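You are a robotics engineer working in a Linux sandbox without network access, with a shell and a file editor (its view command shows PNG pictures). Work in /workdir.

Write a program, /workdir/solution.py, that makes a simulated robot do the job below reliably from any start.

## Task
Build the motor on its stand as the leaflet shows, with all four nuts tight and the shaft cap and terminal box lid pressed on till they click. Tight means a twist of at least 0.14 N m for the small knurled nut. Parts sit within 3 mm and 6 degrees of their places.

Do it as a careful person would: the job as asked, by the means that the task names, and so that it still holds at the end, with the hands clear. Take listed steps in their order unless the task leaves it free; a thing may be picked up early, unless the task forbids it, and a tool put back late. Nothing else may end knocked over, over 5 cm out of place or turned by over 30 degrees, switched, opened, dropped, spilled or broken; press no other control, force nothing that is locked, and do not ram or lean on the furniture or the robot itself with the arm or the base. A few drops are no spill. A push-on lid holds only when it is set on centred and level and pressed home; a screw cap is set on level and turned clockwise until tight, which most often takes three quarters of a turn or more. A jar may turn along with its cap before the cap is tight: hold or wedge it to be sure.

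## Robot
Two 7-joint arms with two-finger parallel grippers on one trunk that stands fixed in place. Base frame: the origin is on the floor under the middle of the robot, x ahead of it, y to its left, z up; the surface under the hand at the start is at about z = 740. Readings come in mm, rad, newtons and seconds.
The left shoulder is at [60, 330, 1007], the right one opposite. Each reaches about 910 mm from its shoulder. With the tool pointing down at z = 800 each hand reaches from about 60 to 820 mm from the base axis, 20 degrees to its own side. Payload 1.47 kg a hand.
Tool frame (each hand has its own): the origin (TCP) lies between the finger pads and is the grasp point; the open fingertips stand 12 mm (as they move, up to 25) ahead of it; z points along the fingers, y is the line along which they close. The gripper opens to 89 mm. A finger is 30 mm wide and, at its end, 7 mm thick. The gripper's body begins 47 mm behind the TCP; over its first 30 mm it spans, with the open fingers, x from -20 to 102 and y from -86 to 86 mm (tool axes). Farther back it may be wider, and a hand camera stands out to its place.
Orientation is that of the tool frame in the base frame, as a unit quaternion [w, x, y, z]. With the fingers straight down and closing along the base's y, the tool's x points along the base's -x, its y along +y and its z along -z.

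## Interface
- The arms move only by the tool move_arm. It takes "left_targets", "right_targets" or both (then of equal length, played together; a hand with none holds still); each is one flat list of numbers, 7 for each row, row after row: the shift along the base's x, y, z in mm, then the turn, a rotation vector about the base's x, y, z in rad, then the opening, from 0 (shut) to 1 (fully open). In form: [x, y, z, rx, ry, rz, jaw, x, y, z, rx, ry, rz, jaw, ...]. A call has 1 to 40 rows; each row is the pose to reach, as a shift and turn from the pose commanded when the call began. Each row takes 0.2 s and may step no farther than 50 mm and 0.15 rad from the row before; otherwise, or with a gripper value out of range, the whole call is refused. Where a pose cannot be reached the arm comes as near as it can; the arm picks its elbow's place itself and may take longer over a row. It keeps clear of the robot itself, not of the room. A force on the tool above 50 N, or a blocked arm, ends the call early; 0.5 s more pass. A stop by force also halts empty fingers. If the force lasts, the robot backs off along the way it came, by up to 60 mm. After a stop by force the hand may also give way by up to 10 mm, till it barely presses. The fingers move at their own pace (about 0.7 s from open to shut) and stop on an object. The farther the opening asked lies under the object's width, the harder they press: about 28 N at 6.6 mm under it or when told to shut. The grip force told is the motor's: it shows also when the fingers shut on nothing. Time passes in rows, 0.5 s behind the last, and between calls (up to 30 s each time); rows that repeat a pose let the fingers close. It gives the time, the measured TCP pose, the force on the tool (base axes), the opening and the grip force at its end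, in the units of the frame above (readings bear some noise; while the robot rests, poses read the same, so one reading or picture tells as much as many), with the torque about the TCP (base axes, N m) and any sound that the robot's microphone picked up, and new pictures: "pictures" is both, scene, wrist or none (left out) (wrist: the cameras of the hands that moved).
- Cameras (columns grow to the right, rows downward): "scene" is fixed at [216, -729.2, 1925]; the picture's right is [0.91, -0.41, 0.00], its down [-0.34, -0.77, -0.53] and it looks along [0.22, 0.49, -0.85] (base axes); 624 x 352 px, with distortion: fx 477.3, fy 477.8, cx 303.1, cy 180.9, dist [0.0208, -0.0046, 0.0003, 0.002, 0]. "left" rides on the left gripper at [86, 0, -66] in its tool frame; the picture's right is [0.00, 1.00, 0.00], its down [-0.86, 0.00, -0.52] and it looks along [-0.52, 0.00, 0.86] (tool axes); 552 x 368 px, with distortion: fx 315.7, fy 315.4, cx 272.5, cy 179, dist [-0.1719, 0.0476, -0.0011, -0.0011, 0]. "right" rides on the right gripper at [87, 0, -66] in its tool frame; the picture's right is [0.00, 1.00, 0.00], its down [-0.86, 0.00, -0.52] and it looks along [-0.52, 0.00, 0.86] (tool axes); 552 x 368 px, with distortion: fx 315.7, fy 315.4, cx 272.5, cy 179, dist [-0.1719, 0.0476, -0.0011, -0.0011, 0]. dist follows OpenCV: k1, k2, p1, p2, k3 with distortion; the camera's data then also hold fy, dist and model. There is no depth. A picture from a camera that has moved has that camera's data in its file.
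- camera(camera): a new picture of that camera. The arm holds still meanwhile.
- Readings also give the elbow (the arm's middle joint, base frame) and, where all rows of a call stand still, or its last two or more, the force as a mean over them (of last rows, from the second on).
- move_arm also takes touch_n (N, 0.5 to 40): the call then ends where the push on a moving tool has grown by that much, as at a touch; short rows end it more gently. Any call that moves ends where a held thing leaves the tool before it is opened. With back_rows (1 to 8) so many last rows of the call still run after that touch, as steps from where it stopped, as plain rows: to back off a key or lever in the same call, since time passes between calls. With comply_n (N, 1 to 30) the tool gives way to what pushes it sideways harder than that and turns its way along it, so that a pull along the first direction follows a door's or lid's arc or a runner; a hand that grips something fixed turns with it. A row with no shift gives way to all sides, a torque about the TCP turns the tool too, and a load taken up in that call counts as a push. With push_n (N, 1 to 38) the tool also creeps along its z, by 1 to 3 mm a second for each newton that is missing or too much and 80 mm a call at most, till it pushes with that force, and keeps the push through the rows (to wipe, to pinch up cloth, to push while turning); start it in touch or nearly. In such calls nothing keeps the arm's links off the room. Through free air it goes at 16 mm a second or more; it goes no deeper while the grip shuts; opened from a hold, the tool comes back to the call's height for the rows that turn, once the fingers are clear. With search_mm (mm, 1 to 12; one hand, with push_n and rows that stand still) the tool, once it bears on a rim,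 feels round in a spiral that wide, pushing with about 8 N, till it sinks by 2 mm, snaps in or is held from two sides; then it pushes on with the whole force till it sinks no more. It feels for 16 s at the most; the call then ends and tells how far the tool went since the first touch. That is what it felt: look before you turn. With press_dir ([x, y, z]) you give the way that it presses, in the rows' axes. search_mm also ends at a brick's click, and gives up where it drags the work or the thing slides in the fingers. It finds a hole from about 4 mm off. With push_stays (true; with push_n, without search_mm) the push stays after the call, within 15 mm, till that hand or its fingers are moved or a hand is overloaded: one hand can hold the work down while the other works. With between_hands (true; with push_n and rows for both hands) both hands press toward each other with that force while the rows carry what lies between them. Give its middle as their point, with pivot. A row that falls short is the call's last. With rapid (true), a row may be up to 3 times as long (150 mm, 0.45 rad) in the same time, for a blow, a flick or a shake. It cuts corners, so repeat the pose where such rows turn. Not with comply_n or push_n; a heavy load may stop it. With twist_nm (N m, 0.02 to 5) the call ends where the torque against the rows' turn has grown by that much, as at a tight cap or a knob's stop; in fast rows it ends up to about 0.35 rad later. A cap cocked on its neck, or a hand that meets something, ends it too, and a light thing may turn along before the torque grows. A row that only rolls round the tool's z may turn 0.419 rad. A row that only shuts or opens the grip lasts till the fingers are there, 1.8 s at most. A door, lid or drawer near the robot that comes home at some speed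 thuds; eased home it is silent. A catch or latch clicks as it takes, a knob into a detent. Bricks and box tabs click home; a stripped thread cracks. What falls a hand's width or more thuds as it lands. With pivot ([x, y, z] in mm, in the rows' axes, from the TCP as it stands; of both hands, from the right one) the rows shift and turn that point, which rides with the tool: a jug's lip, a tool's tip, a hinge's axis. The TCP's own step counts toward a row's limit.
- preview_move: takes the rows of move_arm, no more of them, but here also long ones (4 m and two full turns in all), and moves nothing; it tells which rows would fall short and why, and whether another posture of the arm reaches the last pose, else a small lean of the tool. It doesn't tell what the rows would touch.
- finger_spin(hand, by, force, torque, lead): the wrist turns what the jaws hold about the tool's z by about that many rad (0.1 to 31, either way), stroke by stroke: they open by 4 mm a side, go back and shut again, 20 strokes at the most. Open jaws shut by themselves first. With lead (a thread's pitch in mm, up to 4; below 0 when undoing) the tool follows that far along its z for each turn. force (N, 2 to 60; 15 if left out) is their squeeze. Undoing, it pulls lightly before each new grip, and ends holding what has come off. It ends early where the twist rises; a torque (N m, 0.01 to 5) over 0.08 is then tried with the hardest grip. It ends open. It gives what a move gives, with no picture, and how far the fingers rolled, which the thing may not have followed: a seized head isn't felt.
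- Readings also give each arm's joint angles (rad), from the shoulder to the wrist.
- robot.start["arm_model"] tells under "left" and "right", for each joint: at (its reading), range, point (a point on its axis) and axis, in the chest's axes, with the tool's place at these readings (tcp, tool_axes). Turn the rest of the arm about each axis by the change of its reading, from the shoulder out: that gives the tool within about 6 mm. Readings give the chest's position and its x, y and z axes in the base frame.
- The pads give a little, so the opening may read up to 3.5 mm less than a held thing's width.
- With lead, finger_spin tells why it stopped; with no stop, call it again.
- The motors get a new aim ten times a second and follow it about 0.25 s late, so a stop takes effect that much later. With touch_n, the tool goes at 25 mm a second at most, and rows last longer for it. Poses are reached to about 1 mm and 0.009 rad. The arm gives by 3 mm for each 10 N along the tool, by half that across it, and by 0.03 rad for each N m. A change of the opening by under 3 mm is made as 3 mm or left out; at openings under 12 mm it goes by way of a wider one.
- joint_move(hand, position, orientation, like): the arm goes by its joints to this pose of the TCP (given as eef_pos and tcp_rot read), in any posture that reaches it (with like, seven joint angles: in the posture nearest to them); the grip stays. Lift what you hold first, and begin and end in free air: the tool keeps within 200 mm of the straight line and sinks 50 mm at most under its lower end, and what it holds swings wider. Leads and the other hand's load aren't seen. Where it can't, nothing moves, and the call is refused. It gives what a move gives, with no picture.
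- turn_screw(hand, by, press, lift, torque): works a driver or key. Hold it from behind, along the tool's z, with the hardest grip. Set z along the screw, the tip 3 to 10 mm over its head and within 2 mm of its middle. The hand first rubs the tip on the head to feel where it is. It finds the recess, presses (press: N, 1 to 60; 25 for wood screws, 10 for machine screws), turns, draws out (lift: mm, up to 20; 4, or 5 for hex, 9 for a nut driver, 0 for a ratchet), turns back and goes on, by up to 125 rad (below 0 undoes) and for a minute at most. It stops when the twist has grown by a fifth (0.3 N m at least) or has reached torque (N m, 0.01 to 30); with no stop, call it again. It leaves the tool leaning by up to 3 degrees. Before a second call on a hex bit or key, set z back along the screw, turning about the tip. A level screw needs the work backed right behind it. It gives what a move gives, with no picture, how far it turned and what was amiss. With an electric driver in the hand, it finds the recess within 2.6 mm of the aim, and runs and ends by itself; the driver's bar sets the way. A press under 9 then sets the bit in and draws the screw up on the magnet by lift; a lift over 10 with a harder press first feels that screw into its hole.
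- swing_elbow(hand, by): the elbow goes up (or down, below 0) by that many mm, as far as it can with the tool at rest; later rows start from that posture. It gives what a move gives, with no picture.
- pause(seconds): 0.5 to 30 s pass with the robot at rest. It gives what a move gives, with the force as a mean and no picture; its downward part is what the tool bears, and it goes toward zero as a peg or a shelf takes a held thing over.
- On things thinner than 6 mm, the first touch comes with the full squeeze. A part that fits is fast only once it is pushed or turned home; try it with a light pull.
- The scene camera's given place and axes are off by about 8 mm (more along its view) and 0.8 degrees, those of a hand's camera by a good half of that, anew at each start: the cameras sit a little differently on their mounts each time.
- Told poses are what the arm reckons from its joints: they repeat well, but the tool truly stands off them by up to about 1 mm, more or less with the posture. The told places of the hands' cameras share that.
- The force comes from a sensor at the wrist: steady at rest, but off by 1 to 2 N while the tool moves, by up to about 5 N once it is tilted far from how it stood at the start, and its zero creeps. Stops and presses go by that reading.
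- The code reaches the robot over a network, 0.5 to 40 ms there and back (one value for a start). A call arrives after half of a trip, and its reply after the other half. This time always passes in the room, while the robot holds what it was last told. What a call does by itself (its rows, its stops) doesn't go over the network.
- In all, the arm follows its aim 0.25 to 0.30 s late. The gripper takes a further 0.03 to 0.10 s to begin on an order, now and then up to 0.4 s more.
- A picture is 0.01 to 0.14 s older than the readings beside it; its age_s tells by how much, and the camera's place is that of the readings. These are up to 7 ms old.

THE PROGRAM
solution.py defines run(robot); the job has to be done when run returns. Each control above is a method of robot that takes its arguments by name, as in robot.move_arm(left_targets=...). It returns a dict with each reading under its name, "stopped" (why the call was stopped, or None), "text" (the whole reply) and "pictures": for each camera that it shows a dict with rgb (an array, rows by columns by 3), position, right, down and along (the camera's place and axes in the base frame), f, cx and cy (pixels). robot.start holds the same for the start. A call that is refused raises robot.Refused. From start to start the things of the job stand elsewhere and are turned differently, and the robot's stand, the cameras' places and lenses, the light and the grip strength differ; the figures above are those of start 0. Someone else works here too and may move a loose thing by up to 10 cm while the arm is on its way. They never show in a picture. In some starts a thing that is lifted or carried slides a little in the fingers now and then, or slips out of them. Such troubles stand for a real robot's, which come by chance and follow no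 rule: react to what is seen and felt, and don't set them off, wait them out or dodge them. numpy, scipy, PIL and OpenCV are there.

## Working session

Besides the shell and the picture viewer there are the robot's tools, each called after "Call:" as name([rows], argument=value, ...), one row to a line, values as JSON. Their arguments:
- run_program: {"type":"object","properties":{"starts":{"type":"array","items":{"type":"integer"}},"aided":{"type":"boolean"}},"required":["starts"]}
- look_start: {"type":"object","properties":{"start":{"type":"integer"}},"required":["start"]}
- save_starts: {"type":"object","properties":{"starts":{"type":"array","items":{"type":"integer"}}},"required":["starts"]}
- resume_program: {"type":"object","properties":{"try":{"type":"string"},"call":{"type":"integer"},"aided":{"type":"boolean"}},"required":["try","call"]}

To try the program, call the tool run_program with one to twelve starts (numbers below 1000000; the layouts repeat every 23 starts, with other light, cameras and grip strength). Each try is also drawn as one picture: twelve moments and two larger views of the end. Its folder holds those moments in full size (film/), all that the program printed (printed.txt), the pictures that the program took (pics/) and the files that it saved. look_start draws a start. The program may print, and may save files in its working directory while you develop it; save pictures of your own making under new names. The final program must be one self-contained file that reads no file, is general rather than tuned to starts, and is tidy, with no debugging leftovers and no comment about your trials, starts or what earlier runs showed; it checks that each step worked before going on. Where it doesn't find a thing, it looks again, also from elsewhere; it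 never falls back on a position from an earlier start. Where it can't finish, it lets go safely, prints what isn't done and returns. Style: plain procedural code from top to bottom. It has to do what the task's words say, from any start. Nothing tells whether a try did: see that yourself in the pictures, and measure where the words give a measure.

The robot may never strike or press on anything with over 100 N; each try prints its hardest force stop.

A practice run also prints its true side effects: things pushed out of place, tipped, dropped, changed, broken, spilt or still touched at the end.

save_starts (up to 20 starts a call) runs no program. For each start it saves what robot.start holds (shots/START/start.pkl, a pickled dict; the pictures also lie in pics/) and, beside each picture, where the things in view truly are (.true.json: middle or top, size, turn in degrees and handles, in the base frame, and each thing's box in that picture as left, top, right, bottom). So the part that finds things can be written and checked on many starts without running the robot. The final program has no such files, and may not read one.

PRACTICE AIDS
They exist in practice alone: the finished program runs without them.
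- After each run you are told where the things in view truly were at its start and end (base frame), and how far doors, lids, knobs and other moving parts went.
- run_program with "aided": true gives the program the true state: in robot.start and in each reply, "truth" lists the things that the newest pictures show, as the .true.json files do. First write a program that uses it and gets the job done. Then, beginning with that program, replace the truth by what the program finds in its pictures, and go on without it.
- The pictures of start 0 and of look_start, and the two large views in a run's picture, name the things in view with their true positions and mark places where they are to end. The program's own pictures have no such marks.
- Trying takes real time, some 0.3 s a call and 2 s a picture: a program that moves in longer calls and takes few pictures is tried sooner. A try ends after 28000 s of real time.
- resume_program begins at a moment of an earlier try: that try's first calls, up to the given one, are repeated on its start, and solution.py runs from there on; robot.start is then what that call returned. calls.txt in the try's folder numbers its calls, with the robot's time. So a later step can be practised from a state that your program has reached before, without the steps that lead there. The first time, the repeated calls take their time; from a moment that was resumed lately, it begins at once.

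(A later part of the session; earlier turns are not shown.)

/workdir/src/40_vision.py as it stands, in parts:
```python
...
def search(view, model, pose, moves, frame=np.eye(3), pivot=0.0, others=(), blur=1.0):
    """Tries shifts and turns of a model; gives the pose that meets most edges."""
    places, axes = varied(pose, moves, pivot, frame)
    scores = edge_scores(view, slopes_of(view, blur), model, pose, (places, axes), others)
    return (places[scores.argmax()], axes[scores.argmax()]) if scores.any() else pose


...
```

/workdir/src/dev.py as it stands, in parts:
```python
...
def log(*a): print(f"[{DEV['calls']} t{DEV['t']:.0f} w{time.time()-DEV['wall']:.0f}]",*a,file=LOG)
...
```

```bash
cd /workdir; python3 - <<'EOF'
import glob,re,collections,numpy as np
S=collections.defaultdict(list)
for d in glob.glob('runs/03[237]_*'):
    step=None;last=[]
    for l in open(d+'/log.txt'):
        if '=== STEP' in l: step=int(l.split()[-2])
        m=re.search(r'fit find_in_place<follow_up (\w+) q ([\d.]+)',l)
        if m: last.append(float(m.group(2)))
        if '** find_in_place' in l:
            if ' True fast' in l and len(last)>=2: S[step,l.split()[4+1]].append(last[-2])
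            last=[]
for k in sorted(S): v=np.sort(S[k]);print(k,len(v),v[:5],np.median(v))
EOF
cat src/50_finding.py
```

```text
(0, 'washer') 30 [0.06 0.17 0.18 0.24 0.29] 0.46499999999999997
(1, 'bearing') 33 [0.42 0.71 0.71 0.81 0.81] 0.95
(2, 'stator') 33 [0.4  0.4  0.41 0.43 0.43] 0.49
(3, 'rotor') 28 [0.53 0.53 0.54 0.57 0.58] 0.615
(4, 'spacer') 27 [0.37 0.42 0.55 0.58 0.61] 0.74
(5, 'bearing') 28 [0.35 0.69 0.73 0.73 0.73] 0.89
(6, 'shield') 28 [0.58 0.62 0.64 0.67 0.69] 0.745
(7, 'nut') 28 [0.55 0.65 0.67 0.68 0.71] 0.78
(8, 'nut') 36 [0.7  0.72 0.75 0.76 0.79] 0.84
(9, 'nut') 26 [0.68 0.69 0.73 0.75 0.76] 0.83
(10, 'nut') 27 [0.64 0.66 0.7  0.75 0.76] 0.84
(11, 'seal') 27 [0.39 0.64 0.71 0.71 0.74] 0.79
(12, 'fan') 26 [0.36 0.36 0.39 0.39 0.39] 0.51
(13, 'cap') 25 [0.56 0.57 0.57 0.58 0.58] 0.69
(14, 'lid') 26 [0.45 0.47 0.55 0.55 0.57] 0.6950000000000001
(15, 'capacitor') 26 [0.82 0.82 0.86 0.87 0.88] 0.92
# ---------------------------------------------------------------- finding things by their colours

# Ranges of log red/green, log blue/green and log green, each less that of the table.
COLOURS = {
    "table": ((-0.14, 0.12), (-0.11, 0.11), (-9, 9)),
    "blue": ((-0.5, 0.12), (0.17, 0.7), (-9, 9)),
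    "red": ((0.58, 9), (-0.25, 0.14), (-9, 9)),
    "brass": ((0.2, 0.58), (-9, -0.27), (-9, 9)),
    "wood": ((0.36, 0.6), (-0.42, -0.15), (-9, 9)),
    "dark": ((0.14, 0.38), (-0.06, 0.18), (-9, 0.2)),
    "white": ((0.17, 0.36), (-0.08, 0.1), (0.15, 9)),
    "grey": ((0.16, 0.36), (-0.06, 0.16), (-9, 9)),
    "steel": ((0.0, 0.38), (-0.04, 0.34), (-9, 0.2)),
    "shade": ((-9, 9), (-9, 9), (-9, -0.25)),
}
METALS = ("brass", "grey", "steel")

# How a part shows from above: rings (colour, height over its foot, radii), and the radius where the table shows.
LOOKS = {
    "stator": ([("red", 42, 26, 33), ("no red", 42, 0, 18)], 54),
    "shield": ([("blue", 25, 10, 38)], 54),
    "rotor": ([("grey", 67, 9, 19), ("wood", 41, 30, 38)], 58),
    "fan": ([("white", 6, 0, 36)], 41),
    "washer": ([("steel", 2, 10.5, 13.5), ("wood", -8, 17, 23)], 40),
    "lid": ([("dark", 15.5, 0, 20)], 33),
    "bearing": ([("red", 9, 8.5, 12), ("no red", 9, 0, 4.5)], 16),
    "capacitor": ([("white", 55, 0, 13), ("blue", 41, 14, 17)], 17),
    "nut": ([("brass", 21, 4.5, 9)], 12),
    "cap": ([("red", 15, 0, 7)], 11),
    "seal": ([("dark", 8, 6, 9.5)], 12),
    "spacer": ([("brass", 8, 6, 8), ("shade", 8, 0, 3)], 10),
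}


def colour_map(view, colour):
    """How well each pixel has this colour, from 0 to 1."""
    if colour.startswith("no "):
        return 1 - colour_map(view, colour[3:])
    if colour not in view:
        red, green, blue = cv2.split(np.log(cv2.GaussianBlur(view["image"], (0, 0), 0.6) + 12))
        tones = np.dstack([red - green, blue - green, green])
        hand = hands[view["name"]]
        if "table tone" not in hand:
            hand["table tone"] = np.median(tones[(red - green < -0.15) & (blue - green < 0.15)], axis=0)
        low, high = np.transpose(COLOURS[colour]) + hand["table tone"]
        inside = np.minimum(tones - low, high - tones) / (0.06, 0.06, 0.2)
        glare = (view["image"][..., :2].min(2) > 235) & (colour in METALS)
        view[colour] = np.clip(0.5 + inside.min(2), 0.8 * glare, 1).astype(np.float32)
    return view[colour]


def open_pixels(view):
    """1 for the pixels in which no finger shows, nor anything that the view is to ignore."""
    mask = np.ones(view["rgb"].shape[:2], np.float32)
    fingers = [grid(size[0:2], size[2:4], (-35, size[5])) for _, _, size in finger_model(view["gap"], 3.0)]
    for corners in [points_at(view["tool"], finger) for finger in fingers] + view.get("ignore", []):
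        cv2.fillConvexPoly(mask, cv2.convexHull(project(view, corners).astype(np.int32)), 0)
    return mask


def seen_at(view, image, points):
    """An image's values at points in the room, and whether the view shows each point."""
    pixels = project(view, points)
    return sample(image, pixels), in_picture(view, pixels) * sample(open_pixels(view), pixels)


def plan_points(centre, half_sizes, step):
    """A level grid of points about centre, as rows by columns by 3."""
    x, y = (np.arange(-half, half + 0.1, step) for half in half_sizes)
    return (grid(x, y, [0]) + (centre[0], centre[1], TABLE)).reshape(len(x), len(y), 3)


def plan_of(views, colour, points):
    """How well the points have this colour, as a mean over the views; steep and near ones count more."""
    total, weights = 0.0, 1e-9
    for view in views:
        value, shown = seen_at(view, colour_map(view, colour), points)
        ray = camera_of(view)[0] - points
        weight = shown * 1e4 * ray[..., 2] ** 4 / np.sum(ray * ray, axis=-1) ** 3
        total, weights = total + weight * value, weights + weight
    return total / weights


def seen_free(views, points, margin=1):
    """How surely points lie in free air: some view shows the bare table behind them."""
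    free = 0.0
    for view in views:
        table = cv2.erode(colour_map(view, "table"), np.ones((2 * margin + 1,) * 2, np.uint8))
        value, shown = seen_at(view, table, points)
        free = np.maximum(free, value * shown)
    return free


def mean_under(plan, mask):
    return cv2.filter2D(plan.astype(np.float32), -1, mask.astype(np.float32) / mask.sum())


def radii(size, step):
    """A square of cells, each with its distance from the middle."""
    return apart(plan_points((0, 0), [step * np.ceil(size / step)] * 2, step), 0)


def peaks_of(score, points, least, cells):
    """(score, point) for each best place within so many cells, the best first."""
    peaks = (score > least) & (score == ndimage.maximum_filter(score, int(cells)))
    return sorted(zip(score[peaks], points[peaks]), key=lambda peak: -peak[0])


def find_stand(views):
    """The stand's rough pose and how well it shows: a blue plate with a dark box and cup on it."""
    points = plan_points((570, 0), (380, 380), 4.0)
    blue = plan_of(views, "blue", points + (0, 0, 55))
    around = plan_points((0, 0), (132, 132), 4.0)
    best = 0.0, None
    for yaw in range(0, 360, 4):
        x, y, _ = np.moveaxis(around @ rz(yaw), -1, 0)
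        plate, rim = (abs(x - 5) < 99) & (abs(y) < 46), (abs(x - 5) < 115) & (abs(y) < 62)
        dark = (abs(x - BOX_X) < 23) & (abs(y) < 23) | (np.hypot(x - CUP_X, y) < 18)
        score = mean_under(blue, plate & ~dark) - mean_under(blue, rim & ~plate) / 2 - mean_under(blue, dark) / 3
        if score.max() > best[0]:
            best = score.max(), upright(*points.reshape(-1, 3)[score.argmax()], yaw)
    return best


def spots_of(views, kind, points, free):
    """The places among a level grid of points at which the views show such a part: (score, foot), best first.
    free tells at which of the points the bare table shows."""
    rings, clear = LOOKS[kind]
    step = points[0, 1, 1] - points[0, 0, 1]
    radius = radii(clear + 6, step)
    feet = points + (0, 0, SUPPORT.get(kind, (None, 0))[1])
    _, height, inner, outer = rings[0]
    score = mean_under(1 - seen_free(views, feet + (0, 0, height / 2)), (radius >= inner) & (radius <= outer))
    score *= mean_under(free, (radius > clear + 1) & (radius < clear + 6))
    for colour, height, inner, outer in rings:
        score *= mean_under(plan_of(views, colour, feet + (0, 0, height)), (radius >= inner) & (radius <= outer))
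    return peaks_of(score, feet, 0.05, 2 * clear / step)


def tilt_of(pose):
    """0 for a part on its foot, 90 on its side, 180 on its head."""
    return 90 * round(lean_of(pose[1]) / 90)


def leans(kind, pose):
    """Whether a part lies in none of its usual ways."""
    return all(abs(lean_of(pose[1]) - tilt) > 8 for tilt in PARTS[kind].tilts)


def girth(kind):
    return max(size[3] for _, _, size in MODEL[kind])


def middle_of(kind, pose):
    return pose[0] + pose[1][:, 2] * PARTS[kind].height / 2


def spot_under(kind, pose):
    """The point of the surface under a part's middle."""
    return np.r_[middle_of(kind, pose)[:2], rim_of(MODEL[kind], pose)[:, 2].min()]


def top_of(kind, pose):
    return rim_of(MODEL[kind], pose)[:, 2].max()


def resting(kind, spot, tilt, yaw, spin=0):
    """The pose of a part that rests on spot, with its top tilted toward yaw."""
    axes = rz(yaw) @ turn([0, np.radians(tilt), 0]) @ rz(spin)
    return spot - spot_under(kind, (np.zeros(3), axes)), axes


def laid_on(kind, spot, axes):
    """The resting pose on spot that is nearest to these axes."""
    tilt = tilt_of((spot, axes))
    return resting(kind, spot, tilt, heading(axes[:, 2 if tilt == 90 else 0]))


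def on_support(kind, pose):
    return kind in SUPPORT and abs(pose[0][2] - TABLE - SUPPORT[kind][1]) < 0.5 and lean_of(pose[1]) < 1


def loose_model(kind, pose):
    """A loose part's model, with its support if it is on one."""
    if on_support(kind, pose):
        return MODEL[kind] + MODEL[SUPPORT[kind][0]]
    return with_all_edges(MODEL[kind]) if tilt_of(pose) else MODEL[kind]


def colour_share(view, kind, pose):
    """How well the view has the colour of a part's top at this pose (or at each of a stack), from 0 to 1."""
    colour, height, inner, outer = LOOKS[kind][0][0]
    angles, fallen = np.linspace(0, 2 * np.pi, 48), pose[1][..., 2, 2].mean() < 0.7
    if fallen:
        colour, height = LOOKS[kind][0][1][:2] if kind == "capacitor" else (colour, height - min(3, height / 2))
    ring = np.c_[np.cos(angles), np.sin(angles), 0 * angles] * (0.3 * inner + 0.7 * outer) + (0, 0, height)
    ring = points_at(pose, ring)
    value, shown = seen_at(view, colour_map(view, colour), ring)
    if fallen:
        shown = shown * (ring[..., 2] > ring[..., 2].mean(-1, keepdims=True) - 0.5)
    return (value * shown).sum(-1) / np.maximum(shown.sum(-1), 10)


def slide_to_fit(view, model, pose, within, turns, pivot):
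    """Fits a model that may be shifted on its level by up to within mm, and if it turns, by 15 degrees."""
    scale = view["lens"][0] / np.linalg.norm(camera_of(view)[0] - pose[0])
    for size, angle in ((within, 15), (within / 5, 3)):
        steps, yaws = np.linspace(-size, size, 15), np.linspace(-angle, angle, 7) if turns else [0]
        moves = grid(steps, steps, [0], [0], [0], yaws)
        pose = search(view, model, pose, moves, pivot=pivot, blur=max(0.7, scale * size / 14))
    return fit([view], model, pose, (2, 2, 0, 0, 0, 2 * turns), pivot=pivot, reaches=(3, 2, 1.5))


def locate(view, kind, pose, within, any_yaw=False):
    """Fits a loose part up to within mm from pose. Gives its pose and how well it fits, from 0 to 1."""
    on_rest = kind == "washer" and on_support(kind, pose)
    period = 90 if kind in SQUARE else 180 if on_rest else 0
    turns, pivot = bool(period) or tilt_of(pose) == 90, PARTS[kind].height / 2
    results = []
    for yaw in range(0, period if period and any_yaw else 1, 30):
        found, share = slide_to_fit(view, loose_model(kind, pose), (pose[0], rz(yaw) @ pose[1]), within, turns, pivot)
        if on_rest:
            found = slide_to_fit(view, MODEL[kind], found, 7, False, pivot)[0]
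        results.append((found, share * (0.3 + 0.7 * colour_share(view, kind, found))))
    return max(results, key=lambda result: result[1])


def identify(view, kind, spot, within, expected=None):
    """Fits a part near spot in each way that it can rest; the expected pose has a head start."""
    poses = [resting(kind, spot, tilt, yaw) for tilt in PARTS[kind].tilts
             for yaw in range(0, 360 if tilt == 90 else 1, 30)]
    best = max((locate(view, kind, pose, within, True) for pose in poses), key=lambda result: result[1])
    if expected:
        usual = locate(view, kind, expected, within)
        if usual[1] > best[1] - 0.06:
            return usual
    return best


def leaning_poses(views, kind, spot):
    """The likeliest poses of a part near spot that may lean any way, narrowed down from coarse to fine."""
    model, pivot, tilts = with_all_edges(MODEL[kind]), PARTS[kind].height / 2, PARTS[kind].tilts
    size, dice = max(girth(kind), pivot), np.random.default_rng(0)
    poses = [resting(kind, spot + (0, 0, size / 2), tilt, yaw, spin) for tilt in range(0, max(90, *tilts) + 1, 30)
             for yaw in np.linspace(0, 360, round(12 * np.sin(np.radians(tilt))) or 1, endpoint=False)
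             for spin in range(0, 90 if kind in SQUARE else 1, 30)]
    for reach, angle, blur, keep in ((10 + size / 2, 15, 3, 40), (4 + size / 6, 15, 2, 20), (3, 8, 1.4, 16),
                                     (1.5, 4, 1, 8)):
        moves, finds = np.vstack([np.zeros(6), dice.uniform(-1, 1, (1400, 6)) * np.repeat([reach, angle], 3)]), []
        blurred = [(view, slopes_of(view, blur)) for view in views]
        for pose in poses:
            tries = varied(pose, moves, pivot)
            scores = sum(edge_scores(view, slopes, model, pose, tries, (), 70) * (0.2 + colour_share(view, kind, tries))
                         for view, slopes in blurred) * ((tries[1][:, 2, 2] > -0.1) | (90 in tilts))
            finds.append((scores.max(), [stack[scores.argmax()] for stack in tries]))
        poses = [pose for _, pose in sorted(finds, key=lambda find: -find[0])[:keep]]
    return poses


def fit_fallen(views, kind, spot, others):
    """Fits a part near spot in several views, however it rests or leans. Gives its pose and how well it fits."""

    def refined(pose, spread):
        model = loose_model(kind, pose)
        pose, share = fit(views, model, pose, spread, others, pivot=PARTS[kind].height / 2)
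        shown, whole = (sum(len(edges_in(view, model, pose, cover)[0]) for view in views) for cover in (others, ()))
        share *= min(1, 2 * shown / (whole + 1))
        return pose, share * (0.3 + 0.7 * np.mean([colour_share(view, kind, pose) for view in views]))

    fits = [refined(identify(view, kind, spot, 14 + 40 * (kind == "rotor"))[0], (1, 1, 0, 0, 0, 1)) for view in views]
    best = max(fits, key=lambda result: result[1])
    if best[1] < 0.65:
        fits = [refined(pose, (3, 3, 3, 6, 6, 6)) for pose in leaning_poses(views, kind, spot)]
        pose, quality = max(fits, key=lambda result: result[1])
        if quality > 1.25 * best[1]:
            return pose if leans(kind, pose) else laid_on(kind, spot_under(kind, pose), pose[1]), quality
    return best


def best_views(views, kind, foot):
    """The views that show most of a part at this place, and from nearest, first."""
    points = grid(*[(-PARTS[kind].radius - 8, 0, PARTS[kind].radius + 8)] * 2, [PARTS[kind].height / 2]) + foot

    def merit(view):
        ray = camera_of(view)[0] - foot
        return seen_at(view, view["image"], points)[1].mean() ** 3 * ray[2] / (ray @ ray)

    return sorted(views, key=merit, reverse=True)
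```

```bash
cd /workdir; ls; ls src tmp | head -100; wc -l src/*.py
```

```text
__pycache__
pics
runs
shots
solution.py
src
start0
tmp
src:
00_head.py
10_geometry.py
20_models.py
30_motion.py
40_vision.py
50_finding.py
60_survey.py
70_planning.py
80_handling.py
90_job.py
dev.py
old

tmp:
a.png
b.png
ba.py
base.py
c5
c6
cal.py
clean_v1.py
clean_v2.py
col.py
cr.py
d0.txt
d1.txt
det.py
det0.txt
det1.txt
det2.py
det3.py
ds.py
e0.txt
e1.py
e1.txt
e2.py
e3.py
e4.py
e5.py
e6.py
e7.py
ed1.py
edge.py
exs.py
final.py
h0.png
h1.png
h11.png
h3.png
h7.png
h8.png
inject.py
inject_drops.py
inject_off.py
inject_rand.py
lay.py
lg.py
m0.png
m1.png
m2.png
mk.sh
mon.py
mont.py
mounts.pkl
need.py
o.jpg
o2.jpg
plan.py
plan2.py
pm.py
rep.py
sheet.py
slips.py
src_016
src_v1
stat.py
sumlog.py
t1.py
t10.py
t11.py
t12.py
t13.py
t14.py
t15.py
t16.py
t17.py
t18.py
t2.py
t3.py
t38.py
t4.py
t5.py
t6.py
t7.py
t8.py
t9.py
undef.py
util.py
   15 src/00_head.py
  153 src/10_geometry.py
   78 src/20_models.py
  232 src/30_motion.py
  186 src/40_vision.py
  290 src/50_finding.py
  260 src/60_survey.py
  224 src/70_planning.py
  358 src/80_handling.py
   90 src/90_job.py
  128 src/dev.py
 2014 total
```

```bash
cd /workdir; cat src/80_handling.py src/90_job.py
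```

```text
# ---------------------------------------------------------------- taking the parts

def approach(step):
    """Brings a hand over the step's part, and looks until the part lies where the hand expects it."""
    kind = step.kind
    for attempt in range(8):
        if not any(part["kind"] == kind for part in state["parts"]):
            look_everywhere(kind)
        parts = [part for part in state["parts"] if part["kind"] == kind]
        if not parts:
            break
        part = min(parts, key=lambda part: apart(part["pose"][0], placed_at(step)[0]) * (1 + len(part["missed"])))
        if not parts[-1]["missed"] and parts[-1].get("put aside"):
            part = parts[-1]
        name, yaw, pitch, direct = plan_grasp(part, step)
        make_room(name)
        gap, spot = open_gap(kind) if kind == "stator" else 60, spot_under(kind, part["pose"])
        above = np.r_[grip_tips(kind, part["pose"], yaw, pitch)[:2], top_of(kind, part["pose"]) + 32 + abs(pitch) / 4]
        above = raised_clear(tool_place(above, yaw, pitch, gap), yaw, pitch, gap)
        part["missed"].append((yaw, pitch))
        travel(name, within_reach(name, above, yaw, pitch), yaw, pitch, gap)
        part["missed"].pop()
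        if leans(kind, part["pose"]):
            return part, name, yaw, pitch, direct
        pose, quality = identify(snap(name), kind, spot, 12, part["pose"])
        off, turned = np.linalg.norm(pose[0] - part["pose"][0]), np.degrees(turn_vector(pose[1] @ part["pose"][1].T))
        if quality > 0.2:
            part["pose"] = pose
            if off < 5 and np.linalg.norm(turned) < 8:
                return part, name, yaw + turned[2], pitch, direct
        if attempt % 3 == 2:
            look_again(part)
        elif quality <= 0.2:
            forget_part(part)
            look_near(kind, spot)
    raise Trouble("the %s wasn't found" % kind)


def close_on(name, kind, pose):
    """Closes the fingers on a loose part; to pinch a flat washer up, they press on what it lies on."""
    size = PARTS[kind]
    if kind == "washer" and not on_support(kind, pose) and not leans(kind, pose):
        move(name, rest=5, push_n=16)
        reply = move(name, gap=size.width - 3, rest=5, push_n=16)
    else:
        reply = move(name, gap=size.width - size.squeeze, rest=2)
    return -4 < hands[name]["gap"] - size.width < 2.2 and reply[name + "_gripper_force"] >= 1.5


def draw_clear(name, part):
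    """Sets the shut fingertips on a part that is hemmed in, and draws it toward the open."""
    maps, rim = obstacles(loose_things(part) + built_things()), rim_of(MODEL[part["kind"]], part["pose"])
    top = rim[rim[:, 2] > rim[:, 2].max() - 1].mean(0)
    way = min((rz(angle) @ (30, 0, 0) for angle in ANY),
              key=lambda way: sum(crowding(rim + way * share, maps) for share in (0.4, 0.8, 1.4)))
    poses = [(wrist_yaw(name, top, heading(way) + yaw), pitch) for yaw, pitch in grid(QUARTERS, range(-30, 31, 10))]
    yaw, pitch = min(poses, key=lambda pose: awkward(name, top, *pose, 0, 30, maps) + abs(pose[1])
                     + abs(wrap(pose[0] - heading(way), 180)) / 9)
    place = tool_place(top, yaw, pitch, 0)
    travel(name, raised_clear(place + (0, 0, 20), yaw, pitch, 0), yaw, pitch, 0)
    if move(name, [(place - (0, 0, 8), yaw, pitch)], touch_n=4)["stopped"] and hands[name]["p"][2] < place[2] + 5:
        shift(name, (0, 0, -2))
        shift(name, way, touch_n=20, step=4)
    rise(name, 50)


def grasp(name, part, yaw, pitch):
    """Goes down round a loose part by touch, grips it and lifts it."""
    hand, kind, pose = hands[name], part["kind"], part["pose"]
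    tips = grip_tips(kind, pose, yaw, pitch)
    place = tool_place(tips, yaw, pitch, PARTS[kind].width)
    above = place + (0, 0, top_of(kind, pose) + 10 + abs(pitch) / 4 - tips[2])
    move(name, gap=open_gap(kind))
    settle(name, raised_clear(above, yaw, pitch, open_gap(kind), part), yaw, pitch)
    if not move(name, [(place, yaw, pitch)], touch_n=6)["stopped"] and hand["p"][2] > place[2] + 1:
        move(name, [(place, yaw, pitch)], touch_n=6)
    part["missed"].append((yaw, pitch))
    blocked = hand["p"][2] > place[2] + 3
    if blocked or not close_on(name, kind, pose):
        move(name, gap=open_gap(kind), rest=2)
        rise(name, 50)
        if blocked and len(part["missed"]) > 2 and not on_support(kind, pose):
            draw_clear(name, part)
        look_again(part)
        raise Trouble("the fingers didn't get hold of the %s" % kind)
    place, axes = compose(invert((hand["p"], hand["R"])), pose)
    hand.update(held=(place * (1, 0, 1), axes), kind=kind)
    forget_part(part)
    if on_support(kind, pose):
        state["supports"].append((MODEL[SUPPORT[kind][0]], pose))
    elif way_out(kind, pose).any():
        check_hold(name, shift(name, way_out(kind, pose) + (0, 0, 3), touch_n=10, step=4))
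    rise(name, 55 if kind == "rotor" else 25)


def level_pitch(name):
    return level_of(hands[name]["held"][1])


def place_for(name, foot, yaw, pitch):
    """Where the TCP is when the held part's foot is at this place."""
    return foot - tool_axes(yaw, pitch) @ hands[name]["held"][0]


def foot_height(name):
    return held_pose(name)[0][2] - TABLE


def lower(name, z, push):
    """Lowers the held part toward z till it meets something, allowing for the arm's give. Gives its foot's height."""
    check_hold(name, shift(name, (0, 0, z - 4 - 0.8 * push - foot_height(name)), touch_n=push, step=4))
    return foot_height(name)


def open_fingers(name):
    move(name, gap=hands[name]["gap"] + 8, rest=2)


def set_down(name, step):
    """Puts the held part aside, to be taken again: upright if the hand can slant so far, else on its side."""
    level = level_pitch(name)
    pitches = [level + turned for turned in (0, -90, 90, -180, 180)]
    pitch = next(pitch for pitch in pitches if LEANED_OVER - 3 < pitch < LEANED_BACK + 3)
    pose, yaw = plan_set_down(name, step, pitch)
    above, z = 51 if step.kind == "rotor" else 26, pose[0][2] - TABLE
    place = raised_clear(place_for(name, pose[0] + (0, 0, above), yaw, pitch), yaw, pitch, hands[name]["gap"])
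    travel(name, place + (0, 0, 4), yaw, pitch)
    settle(name, place, yaw, pitch)
    if not feel_in(name, step._replace(seat=z - 5, caught=z + 24, push=4), 4.0):
        rise(name, above)
        raise Trouble("the %s can't be put down" % step.kind)
    open_fingers(name)
    hands[name]["held"] = None
    note_part(step.kind, pose)
    state["parts"][-1]["put aside"] = True
    rise(name, above + 14)


# ---------------------------------------------------------------- setting the parts in

def measure_hold(name, view):
    """Finds the part in the fingers anew: where it was gripped, or else slid down and swung round."""
    hand = hands[name]
    kind, level = hand["kind"], rz(hand["yaw"])
    model, pivot, square, long = MODEL[kind], PARTS[kind].tips + 3, kind in SQUARE, kind == "rotor"
    expected = compose(view["tool"], hand["held"])
    pose, share = fit([view], model, expected, (0.1 if long else 0.7, 0.3, 0.1, 0, 0, square), (), level, pivot)
    swings = np.arange(-45, 46) if long else np.arange(-24, 25, 12)
    slid = search(view, model, expected, grid([0], [0], np.arange(-15, 5, 0.5), [0], swings, [0]), level, pivot)
    slid, slid_share = fit([view], model, slid, (0.2, 0.3, 1, 0, 0.5, square), (), level, pivot)
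    swung = not long and lean_of(expected[1].T @ slid[1]) > 6
    if slid_share > max(share + 0.2 - 0.06 * apart(pose[0], expected[0]), 0.55 * swung):
        pose = slid
    hand["held"] = compose(invert(view["tool"]), pose)
    if swung and pose is slid:
        raise Trouble("the %s has swung round in the fingers" % kind)


def follow_stand(view, others):
    """Fits the stand's pose anew, for this hand and posture. Gives the share of its edges that were found."""
    steps = np.arange(-4, 4.1)
    crept = search(view, MODEL["stand"], state["stand"], grid(steps, steps, [0], [0], [0], steps / 2), others=others)
    (stand, share), (crept, crept_share) = (fit([view], MODEL["stand"], pose, (1, 1, 0, 0, 0, 0.5), others)
                                            for pose in (state["stand"], crept))
    state["stand"] = crept if crept_share > share + 0.08 else stand
    return max(share, crept_share)


def find_stand_again(name):
    """Looks from high up for a stand that has been moved."""
    for turned in (30, 150):
        view, old = look_at(name, state["stand"][0] + (0, 0, 55), 400, turned, -12), state["stand"]
        for size, angle, blur in ((110, 32, 2.5), (12, 6, 1.0)):
            steps = np.linspace(-size, size, 45)
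            moves = grid(steps, steps, [0], [0], [0], np.linspace(-angle, angle, 11))
            state["stand"] = search(view, MODEL["stand"], state["stand"], moves, others=motor(), blur=blur)
        if follow_stand(view, motor()) > 0.4:
            return
        state["stand"] = old
    raise Trouble("the stand wasn't found")


def line_up(name, step):
    """Brings the held part over its place, looks at both, and lines them up."""
    hand = hands[name]
    for _ in range(4):
        pitch = level_pitch(name)
        yaw = way_in(name, step, pitch, obstacles(loose_things()))[1]
        travel(name, place_for(name, placed_at(step, step.hover + 3)[0], yaw, pitch), yaw, pitch)
        view = snap(name)
        measure_hold(name, view)
        if follow_stand(view, motor() + [(MODEL[step.kind], held_pose(name))]) < 0.31:
            find_stand_again(name)
        elif abs(level_pitch(name) - pitch) < 6:
            break
    else:
        raise Trouble("the %s can't be lined up" % step.kind)
    if step.kind in SQUARE:
        yaw = hand["yaw"] + wrap(heading(state["stand"][1][:, 0]) - heading(held_pose(name)[1][:, 0]), 90)
    if step.kind == "rotor":
        pitch = level_pitch(name)
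    settle(name, place_for(name, placed_at(step, step.hover - 4)[0], yaw, pitch), yaw, pitch)


def feel_in(name, step, sidestep):
    """Lowers the held part by touch. Where it meets a rim, tries again sidestep mm to each side."""
    hand = hands[name]
    middle = hand["p"]
    for angle in range(0, 420 if sidestep else 1, 60):
        if angle:
            rise(name, 5)
            aside = np.r_[middle[:2], hand["p"][2]] + rz(angle) @ (sidestep, 0, 0)
            settle(name, aside, hand["yaw"], hand["pitch"])
        if lower(name, step.seat, step.push) < step.caught or state["fast"]:
            return True
    return False


def press_home(name, step):
    """Pushes a part that is in the rest of its way, as hard as the grip allows."""
    if step.kind in FASTENED:
        for push in (12, 20):
            if not state["fast"]:
                lower(name, step.seat, push)
    elif foot_height(name) > step.seat + 2:
        lower(name, step.seat, 2 * step.push)


def start_thread(name, step):
    """Gives the nut its first turn under a light push. True if it then holds against a pull."""
    check_hold(name, roll(name, -STROKE, push_n=4))
    start = foot_height(name)
    reply = shift(name, (0, 0, 8), touch_n=6, step=1)
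    check_hold(name, reply)
    return bool(reply["stopped"]) and foot_height(name) < min(start + 2.5, step.caught + 1.5)


def screw_down(name, step):
    """Runs the nut down its stud stroke by stroke, and tightens it."""
    hand, width = hands[name], PARTS["nut"].width
    last_yaw = hand["yaw"]
    for stroke in range(11):
        roll(name, STROKE, before=width + 8.5)
        if stroke == 0:
            settle(name, tool_place(placed_at(step, 123.5)[0], 0, 0, width), hand["yaw"], 0)
        if roll(name, -STROKE, before=width - 3.6, twist_nm=0.08)["stopped"]:
            break
    for torque in (0.22, 0.19, 0.17):
        state["fast"] = "torque" in (call("finger_spin", hand=name, by=4.0, lead=1.0, torque=torque)["stopped"] or "")
        hand["jaw"] = hand["gap"] / FULL_GAP
        if not state["fast"] or hand["yaw"] < last_yaw:
            roll(name, last_yaw + STROKE / 2 - hand["yaw"], before=width + 10)
        if state["fast"]:
            break


def tamp(name, step):
    """Presses a part that was let go above its seat down with the fingertips, till it lies flush or clicks."""
    hand, fastened = hands[name], step.kind in FASTENED
    gap, yaw, pitch = 4 if fastened else 14, hand["yaw"], hand["pitch"]
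    top = np.r_[state["released"][1][:2], TABLE + step.seat + PARTS[step.kind].height]
    flush = tool_place(top, yaw, pitch, gap)
    for push in (8, 16, 30):
        move(name, [(flush + (0, 0, 14), yaw, pitch)], step=15)
        move(name, gap=gap)
        move(name, [(flush - (0, 0, 4 + 0.8 * push), yaw, pitch)], touch_n=push, step=4)
        if state["fast"] if fastened else hand["p"][2] < flush[2] + 1.5:
            break
    rise(name, 12)
    move(name, gap=open_gap(step.kind))


def set_in(name, step):
    """Lowers the held part into its place, makes it fast and lets go of it."""
    for sidestep in (0, 0, 1.6, 3.0):
        line_up(name, step)
        if feel_in(name, step, sidestep) and (step.kind != "nut" or start_thread(name, step)):
            break
        rise(name, step.hover - foot_height(name))
    else:
        raise Trouble("the %s doesn't go in" % step.kind)
    if step.kind == "nut":
        release(name)
        screw_down(name, step)
        open_fingers(name)
        return
    press_home(name, step)
    loose = not state["fast"] if step.kind in FASTENED else step.kind == "bearing" and foot_height(name) > step.seat + 2
    release(name)
    open_fingers(name)
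    if loose:
        tamp(name, step)


def find_in_place(name, step):
    """Looks at the step's place from above. Gives the part's pose there, if any, and whether that is its seat."""
    hand, part, model = hands[name], PARTS[step.kind], MODEL[step.kind]
    tips = placed_at(step, max(step.hover + part.tips, step.seat + part.height + 25))[0]
    yaw, pitch = hand["yaw"], hand["pitch"]
    travel(name, within_reach(name, tool_place(tips, yaw, pitch, hand["gap"]), yaw, pitch), yaw, pitch, within=np.inf)
    view, goal, others, square = snap(name), placed_at(step), built_things(), step.kind in SQUARE
    follow_stand(view, motor() + [(model, goal)])
    goal = placed_at(step)
    share = fit([view], model, goal, (0.5, 0.5, 0.3, 0, 0, 2 * square), others)[1]
    aside = np.arange(-6, 7, 1.5) if step.hover < 100 else [0]
    pose = search(view, model, goal, grid(aside, aside, np.arange(2, step.hover - step.seat - 9, 0.7), [0], [0], [0]),
                  others=others)
    pose, high_share = fit([view], model, pose, (0.3, 0.3, 2, 3, 3, 2 * square), others)
    if high_share > max(share + 0.15, 0.72 if step.kind == "washer" else 0.55) and pose[0][2] > goal[0][2] + 3:
        return pose, False
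    least = 0.25 if step.kind != "washer" else 0.1 if state["released"][1][2] > TABLE + step.caught else -1
    return (goal, True) if share > least else (None, False)


def out_of_reach():
    """By how much the farthest place that needs an upright hand lies beyond both arms' reach."""
    places = [placed_at(step, step.hover + PARTS[step.kind].tips + 28)[0]
              for step in STEPS if not PARTS[step.kind].pitch]
    return max(min(stretch(name, place, 0, 0) for name in hands) for place in places) - REACH


def slide_stand(name, way):
    """Takes the empty stand by its farthest stud in reach, with one finger behind it, and draws that along way."""
    options = []
    for x, y in STUDS:
        tips = compose(state["stand"], upright(x, y, 125))[0]
        for yaw in (wrist_yaw(name, tips, heading(way) + side) for side in (90, -90)):
            cost = 30 * strain(name, tool_place(tips, yaw, 0, 26), yaw, 0) + turning(name, tips, yaw)
            options.append((cost + tips @ unit(way), yaw, x, y))
    _, yaw, x, y = min(options)
    make_room(name)
    travel(name, tool_place(compose(state["stand"], upright(x, y, 130))[0], yaw, 0, 26), yaw, 0, 26)
    if follow_stand(snap(name), ()) < 0.4:
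        return
    low = tool_place(compose(state["stand"], upright(x, y, 80))[0], yaw, 0, 26)
    if not move(name, [(low + (0, 0, 42), yaw, 0), (low, yaw, 0)], touch_n=8)["stopped"]:
        move(name, gap=0, rest=2)
        shift(name, way, touch_n=38, step=4)
        move(name, gap=26, rest=2)
    rise(name, 50)


def draw_stand_near():
    """Where the far studs are out of reach, slides the stand toward an arm, by 4 cm at the most."""
    (home, home_axes), free = state["stand"], obstacles(loose_things())[0]
    name = nearer_hand(home)
    inward = unit((shoulder(name) - home) * (1, 1, 0))
    for _ in range(6):
        (place, axes), beyond = state["stand"], out_of_reach()
        base = grid(np.linspace(-100, 100, 41), np.linspace(-65, 65, 27), [0]) @ axes.T + place
        ways = [home + length * rz(angle) @ inward - place
                for length, angle in grid(range(6, 41, 2), range(-30, 31, 10))]
        way = min(ways, key=lambda way: 10 * abs(beyond + 8 - way @ inward) + crowding(base + way, [free, 0 * free]))
        if beyond < 3 or way @ inward < 4 or abs(heading(home_axes.T @ axes[:, 0])) > 17:
            break
        slide_stand(name, unit(way) * min(np.linalg.norm(way) + 3, 26))
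        find_stand_again(name)

# ---------------------------------------------------------------- the job

def free_hands(step):
    """After something went wrong: puts a held part aside, and draws empty fingers up and out."""
    for name, hand in hands.items():
        if hand["held"]:
            make_room(name)
            set_down(name, step)
        elif hand["p"][2] < TABLE + OVERHEAD - 20:
            open_fingers(name)
            rise(name, 50)


def follow_up(step):
    """Sees to a part that has left a hand, on purpose or not. True if it sits fast in its place."""
    name, place = state["released"]
    pose, seated = find_in_place(name, step) if apart(place, placed_at(step)[0]) < 10 else (None, False)
    if seated and (state["fast"] or step.kind not in FASTENED):
        return True
    state["fast"] = False
    if pose and step.kind == "nut":
        yaw = way_in(name, step, 0, obstacles(loose_things()))[1] - STROKE
        travel(name, tool_place(placed_at(step, 145)[0], yaw, 0, 30), yaw, 0, 30)
        screw_down(name, step)
        open_fingers(name)
        return False
    state["released"] = None
    if pose:
        note_part(step.kind, (pose[0], rz(heading(pose[1][:, 0]))))
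    else:
        look_near(step.kind, place)
    return False


def bring(step):
    """Takes the step's part to its place, or else to where it can be taken better."""
    part, name, yaw, pitch, direct = approach(step)
    grasp(name, part, yaw, pitch)
    if direct:
        set_in(name, step)
    else:
        set_down(name, step)


def do_step(step):
    state.update(released=None, fast=False)
    troubles, pending = [], False
    for _ in range(90):
        try:
            if pending:
                free_hands(step)
            pending = False
            if not state["released"]:
                bring(step)
            elif follow_up(step):
                return
        except Trouble as trouble:
            troubles.append(trouble)
            pending = True
            if len(troubles) > 30 or str(troubles).count("wasn't found") > 1:
                raise
    raise Trouble("the %s didn't get into its place" % step.kind)


def begin(robot):
    state.clear()
    state.update(robot=robot, done=0, parts=[], supports=[], fast=False)
    for name in ("right", "left"):
        hands[name] = dict(offset=np.zeros(3), aim=tool_axes(0, 0), yaw=0.0, pitch=0.0, jaw=1.0, held=None,
                           mount=upright(0, 0, 0))
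    read(robot.start)
    for name in hands:
        unwind(name)
    survey()
    draw_stand_near()


def run(robot):
    try:
        begin(robot)
        for step in STEPS[state["done"]:]:
            do_step(step)
            state["done"] += 1
    except Trouble as trouble:
        print("Not done: %s (%s)." % (", ".join(step.kind for step in STEPS[state["done"]:]), trouble))
        with suppress(Trouble):
            free_hands(STEPS[state["done"]])
    for name in hands:
        with suppress(Trouble):
            park(name)
```

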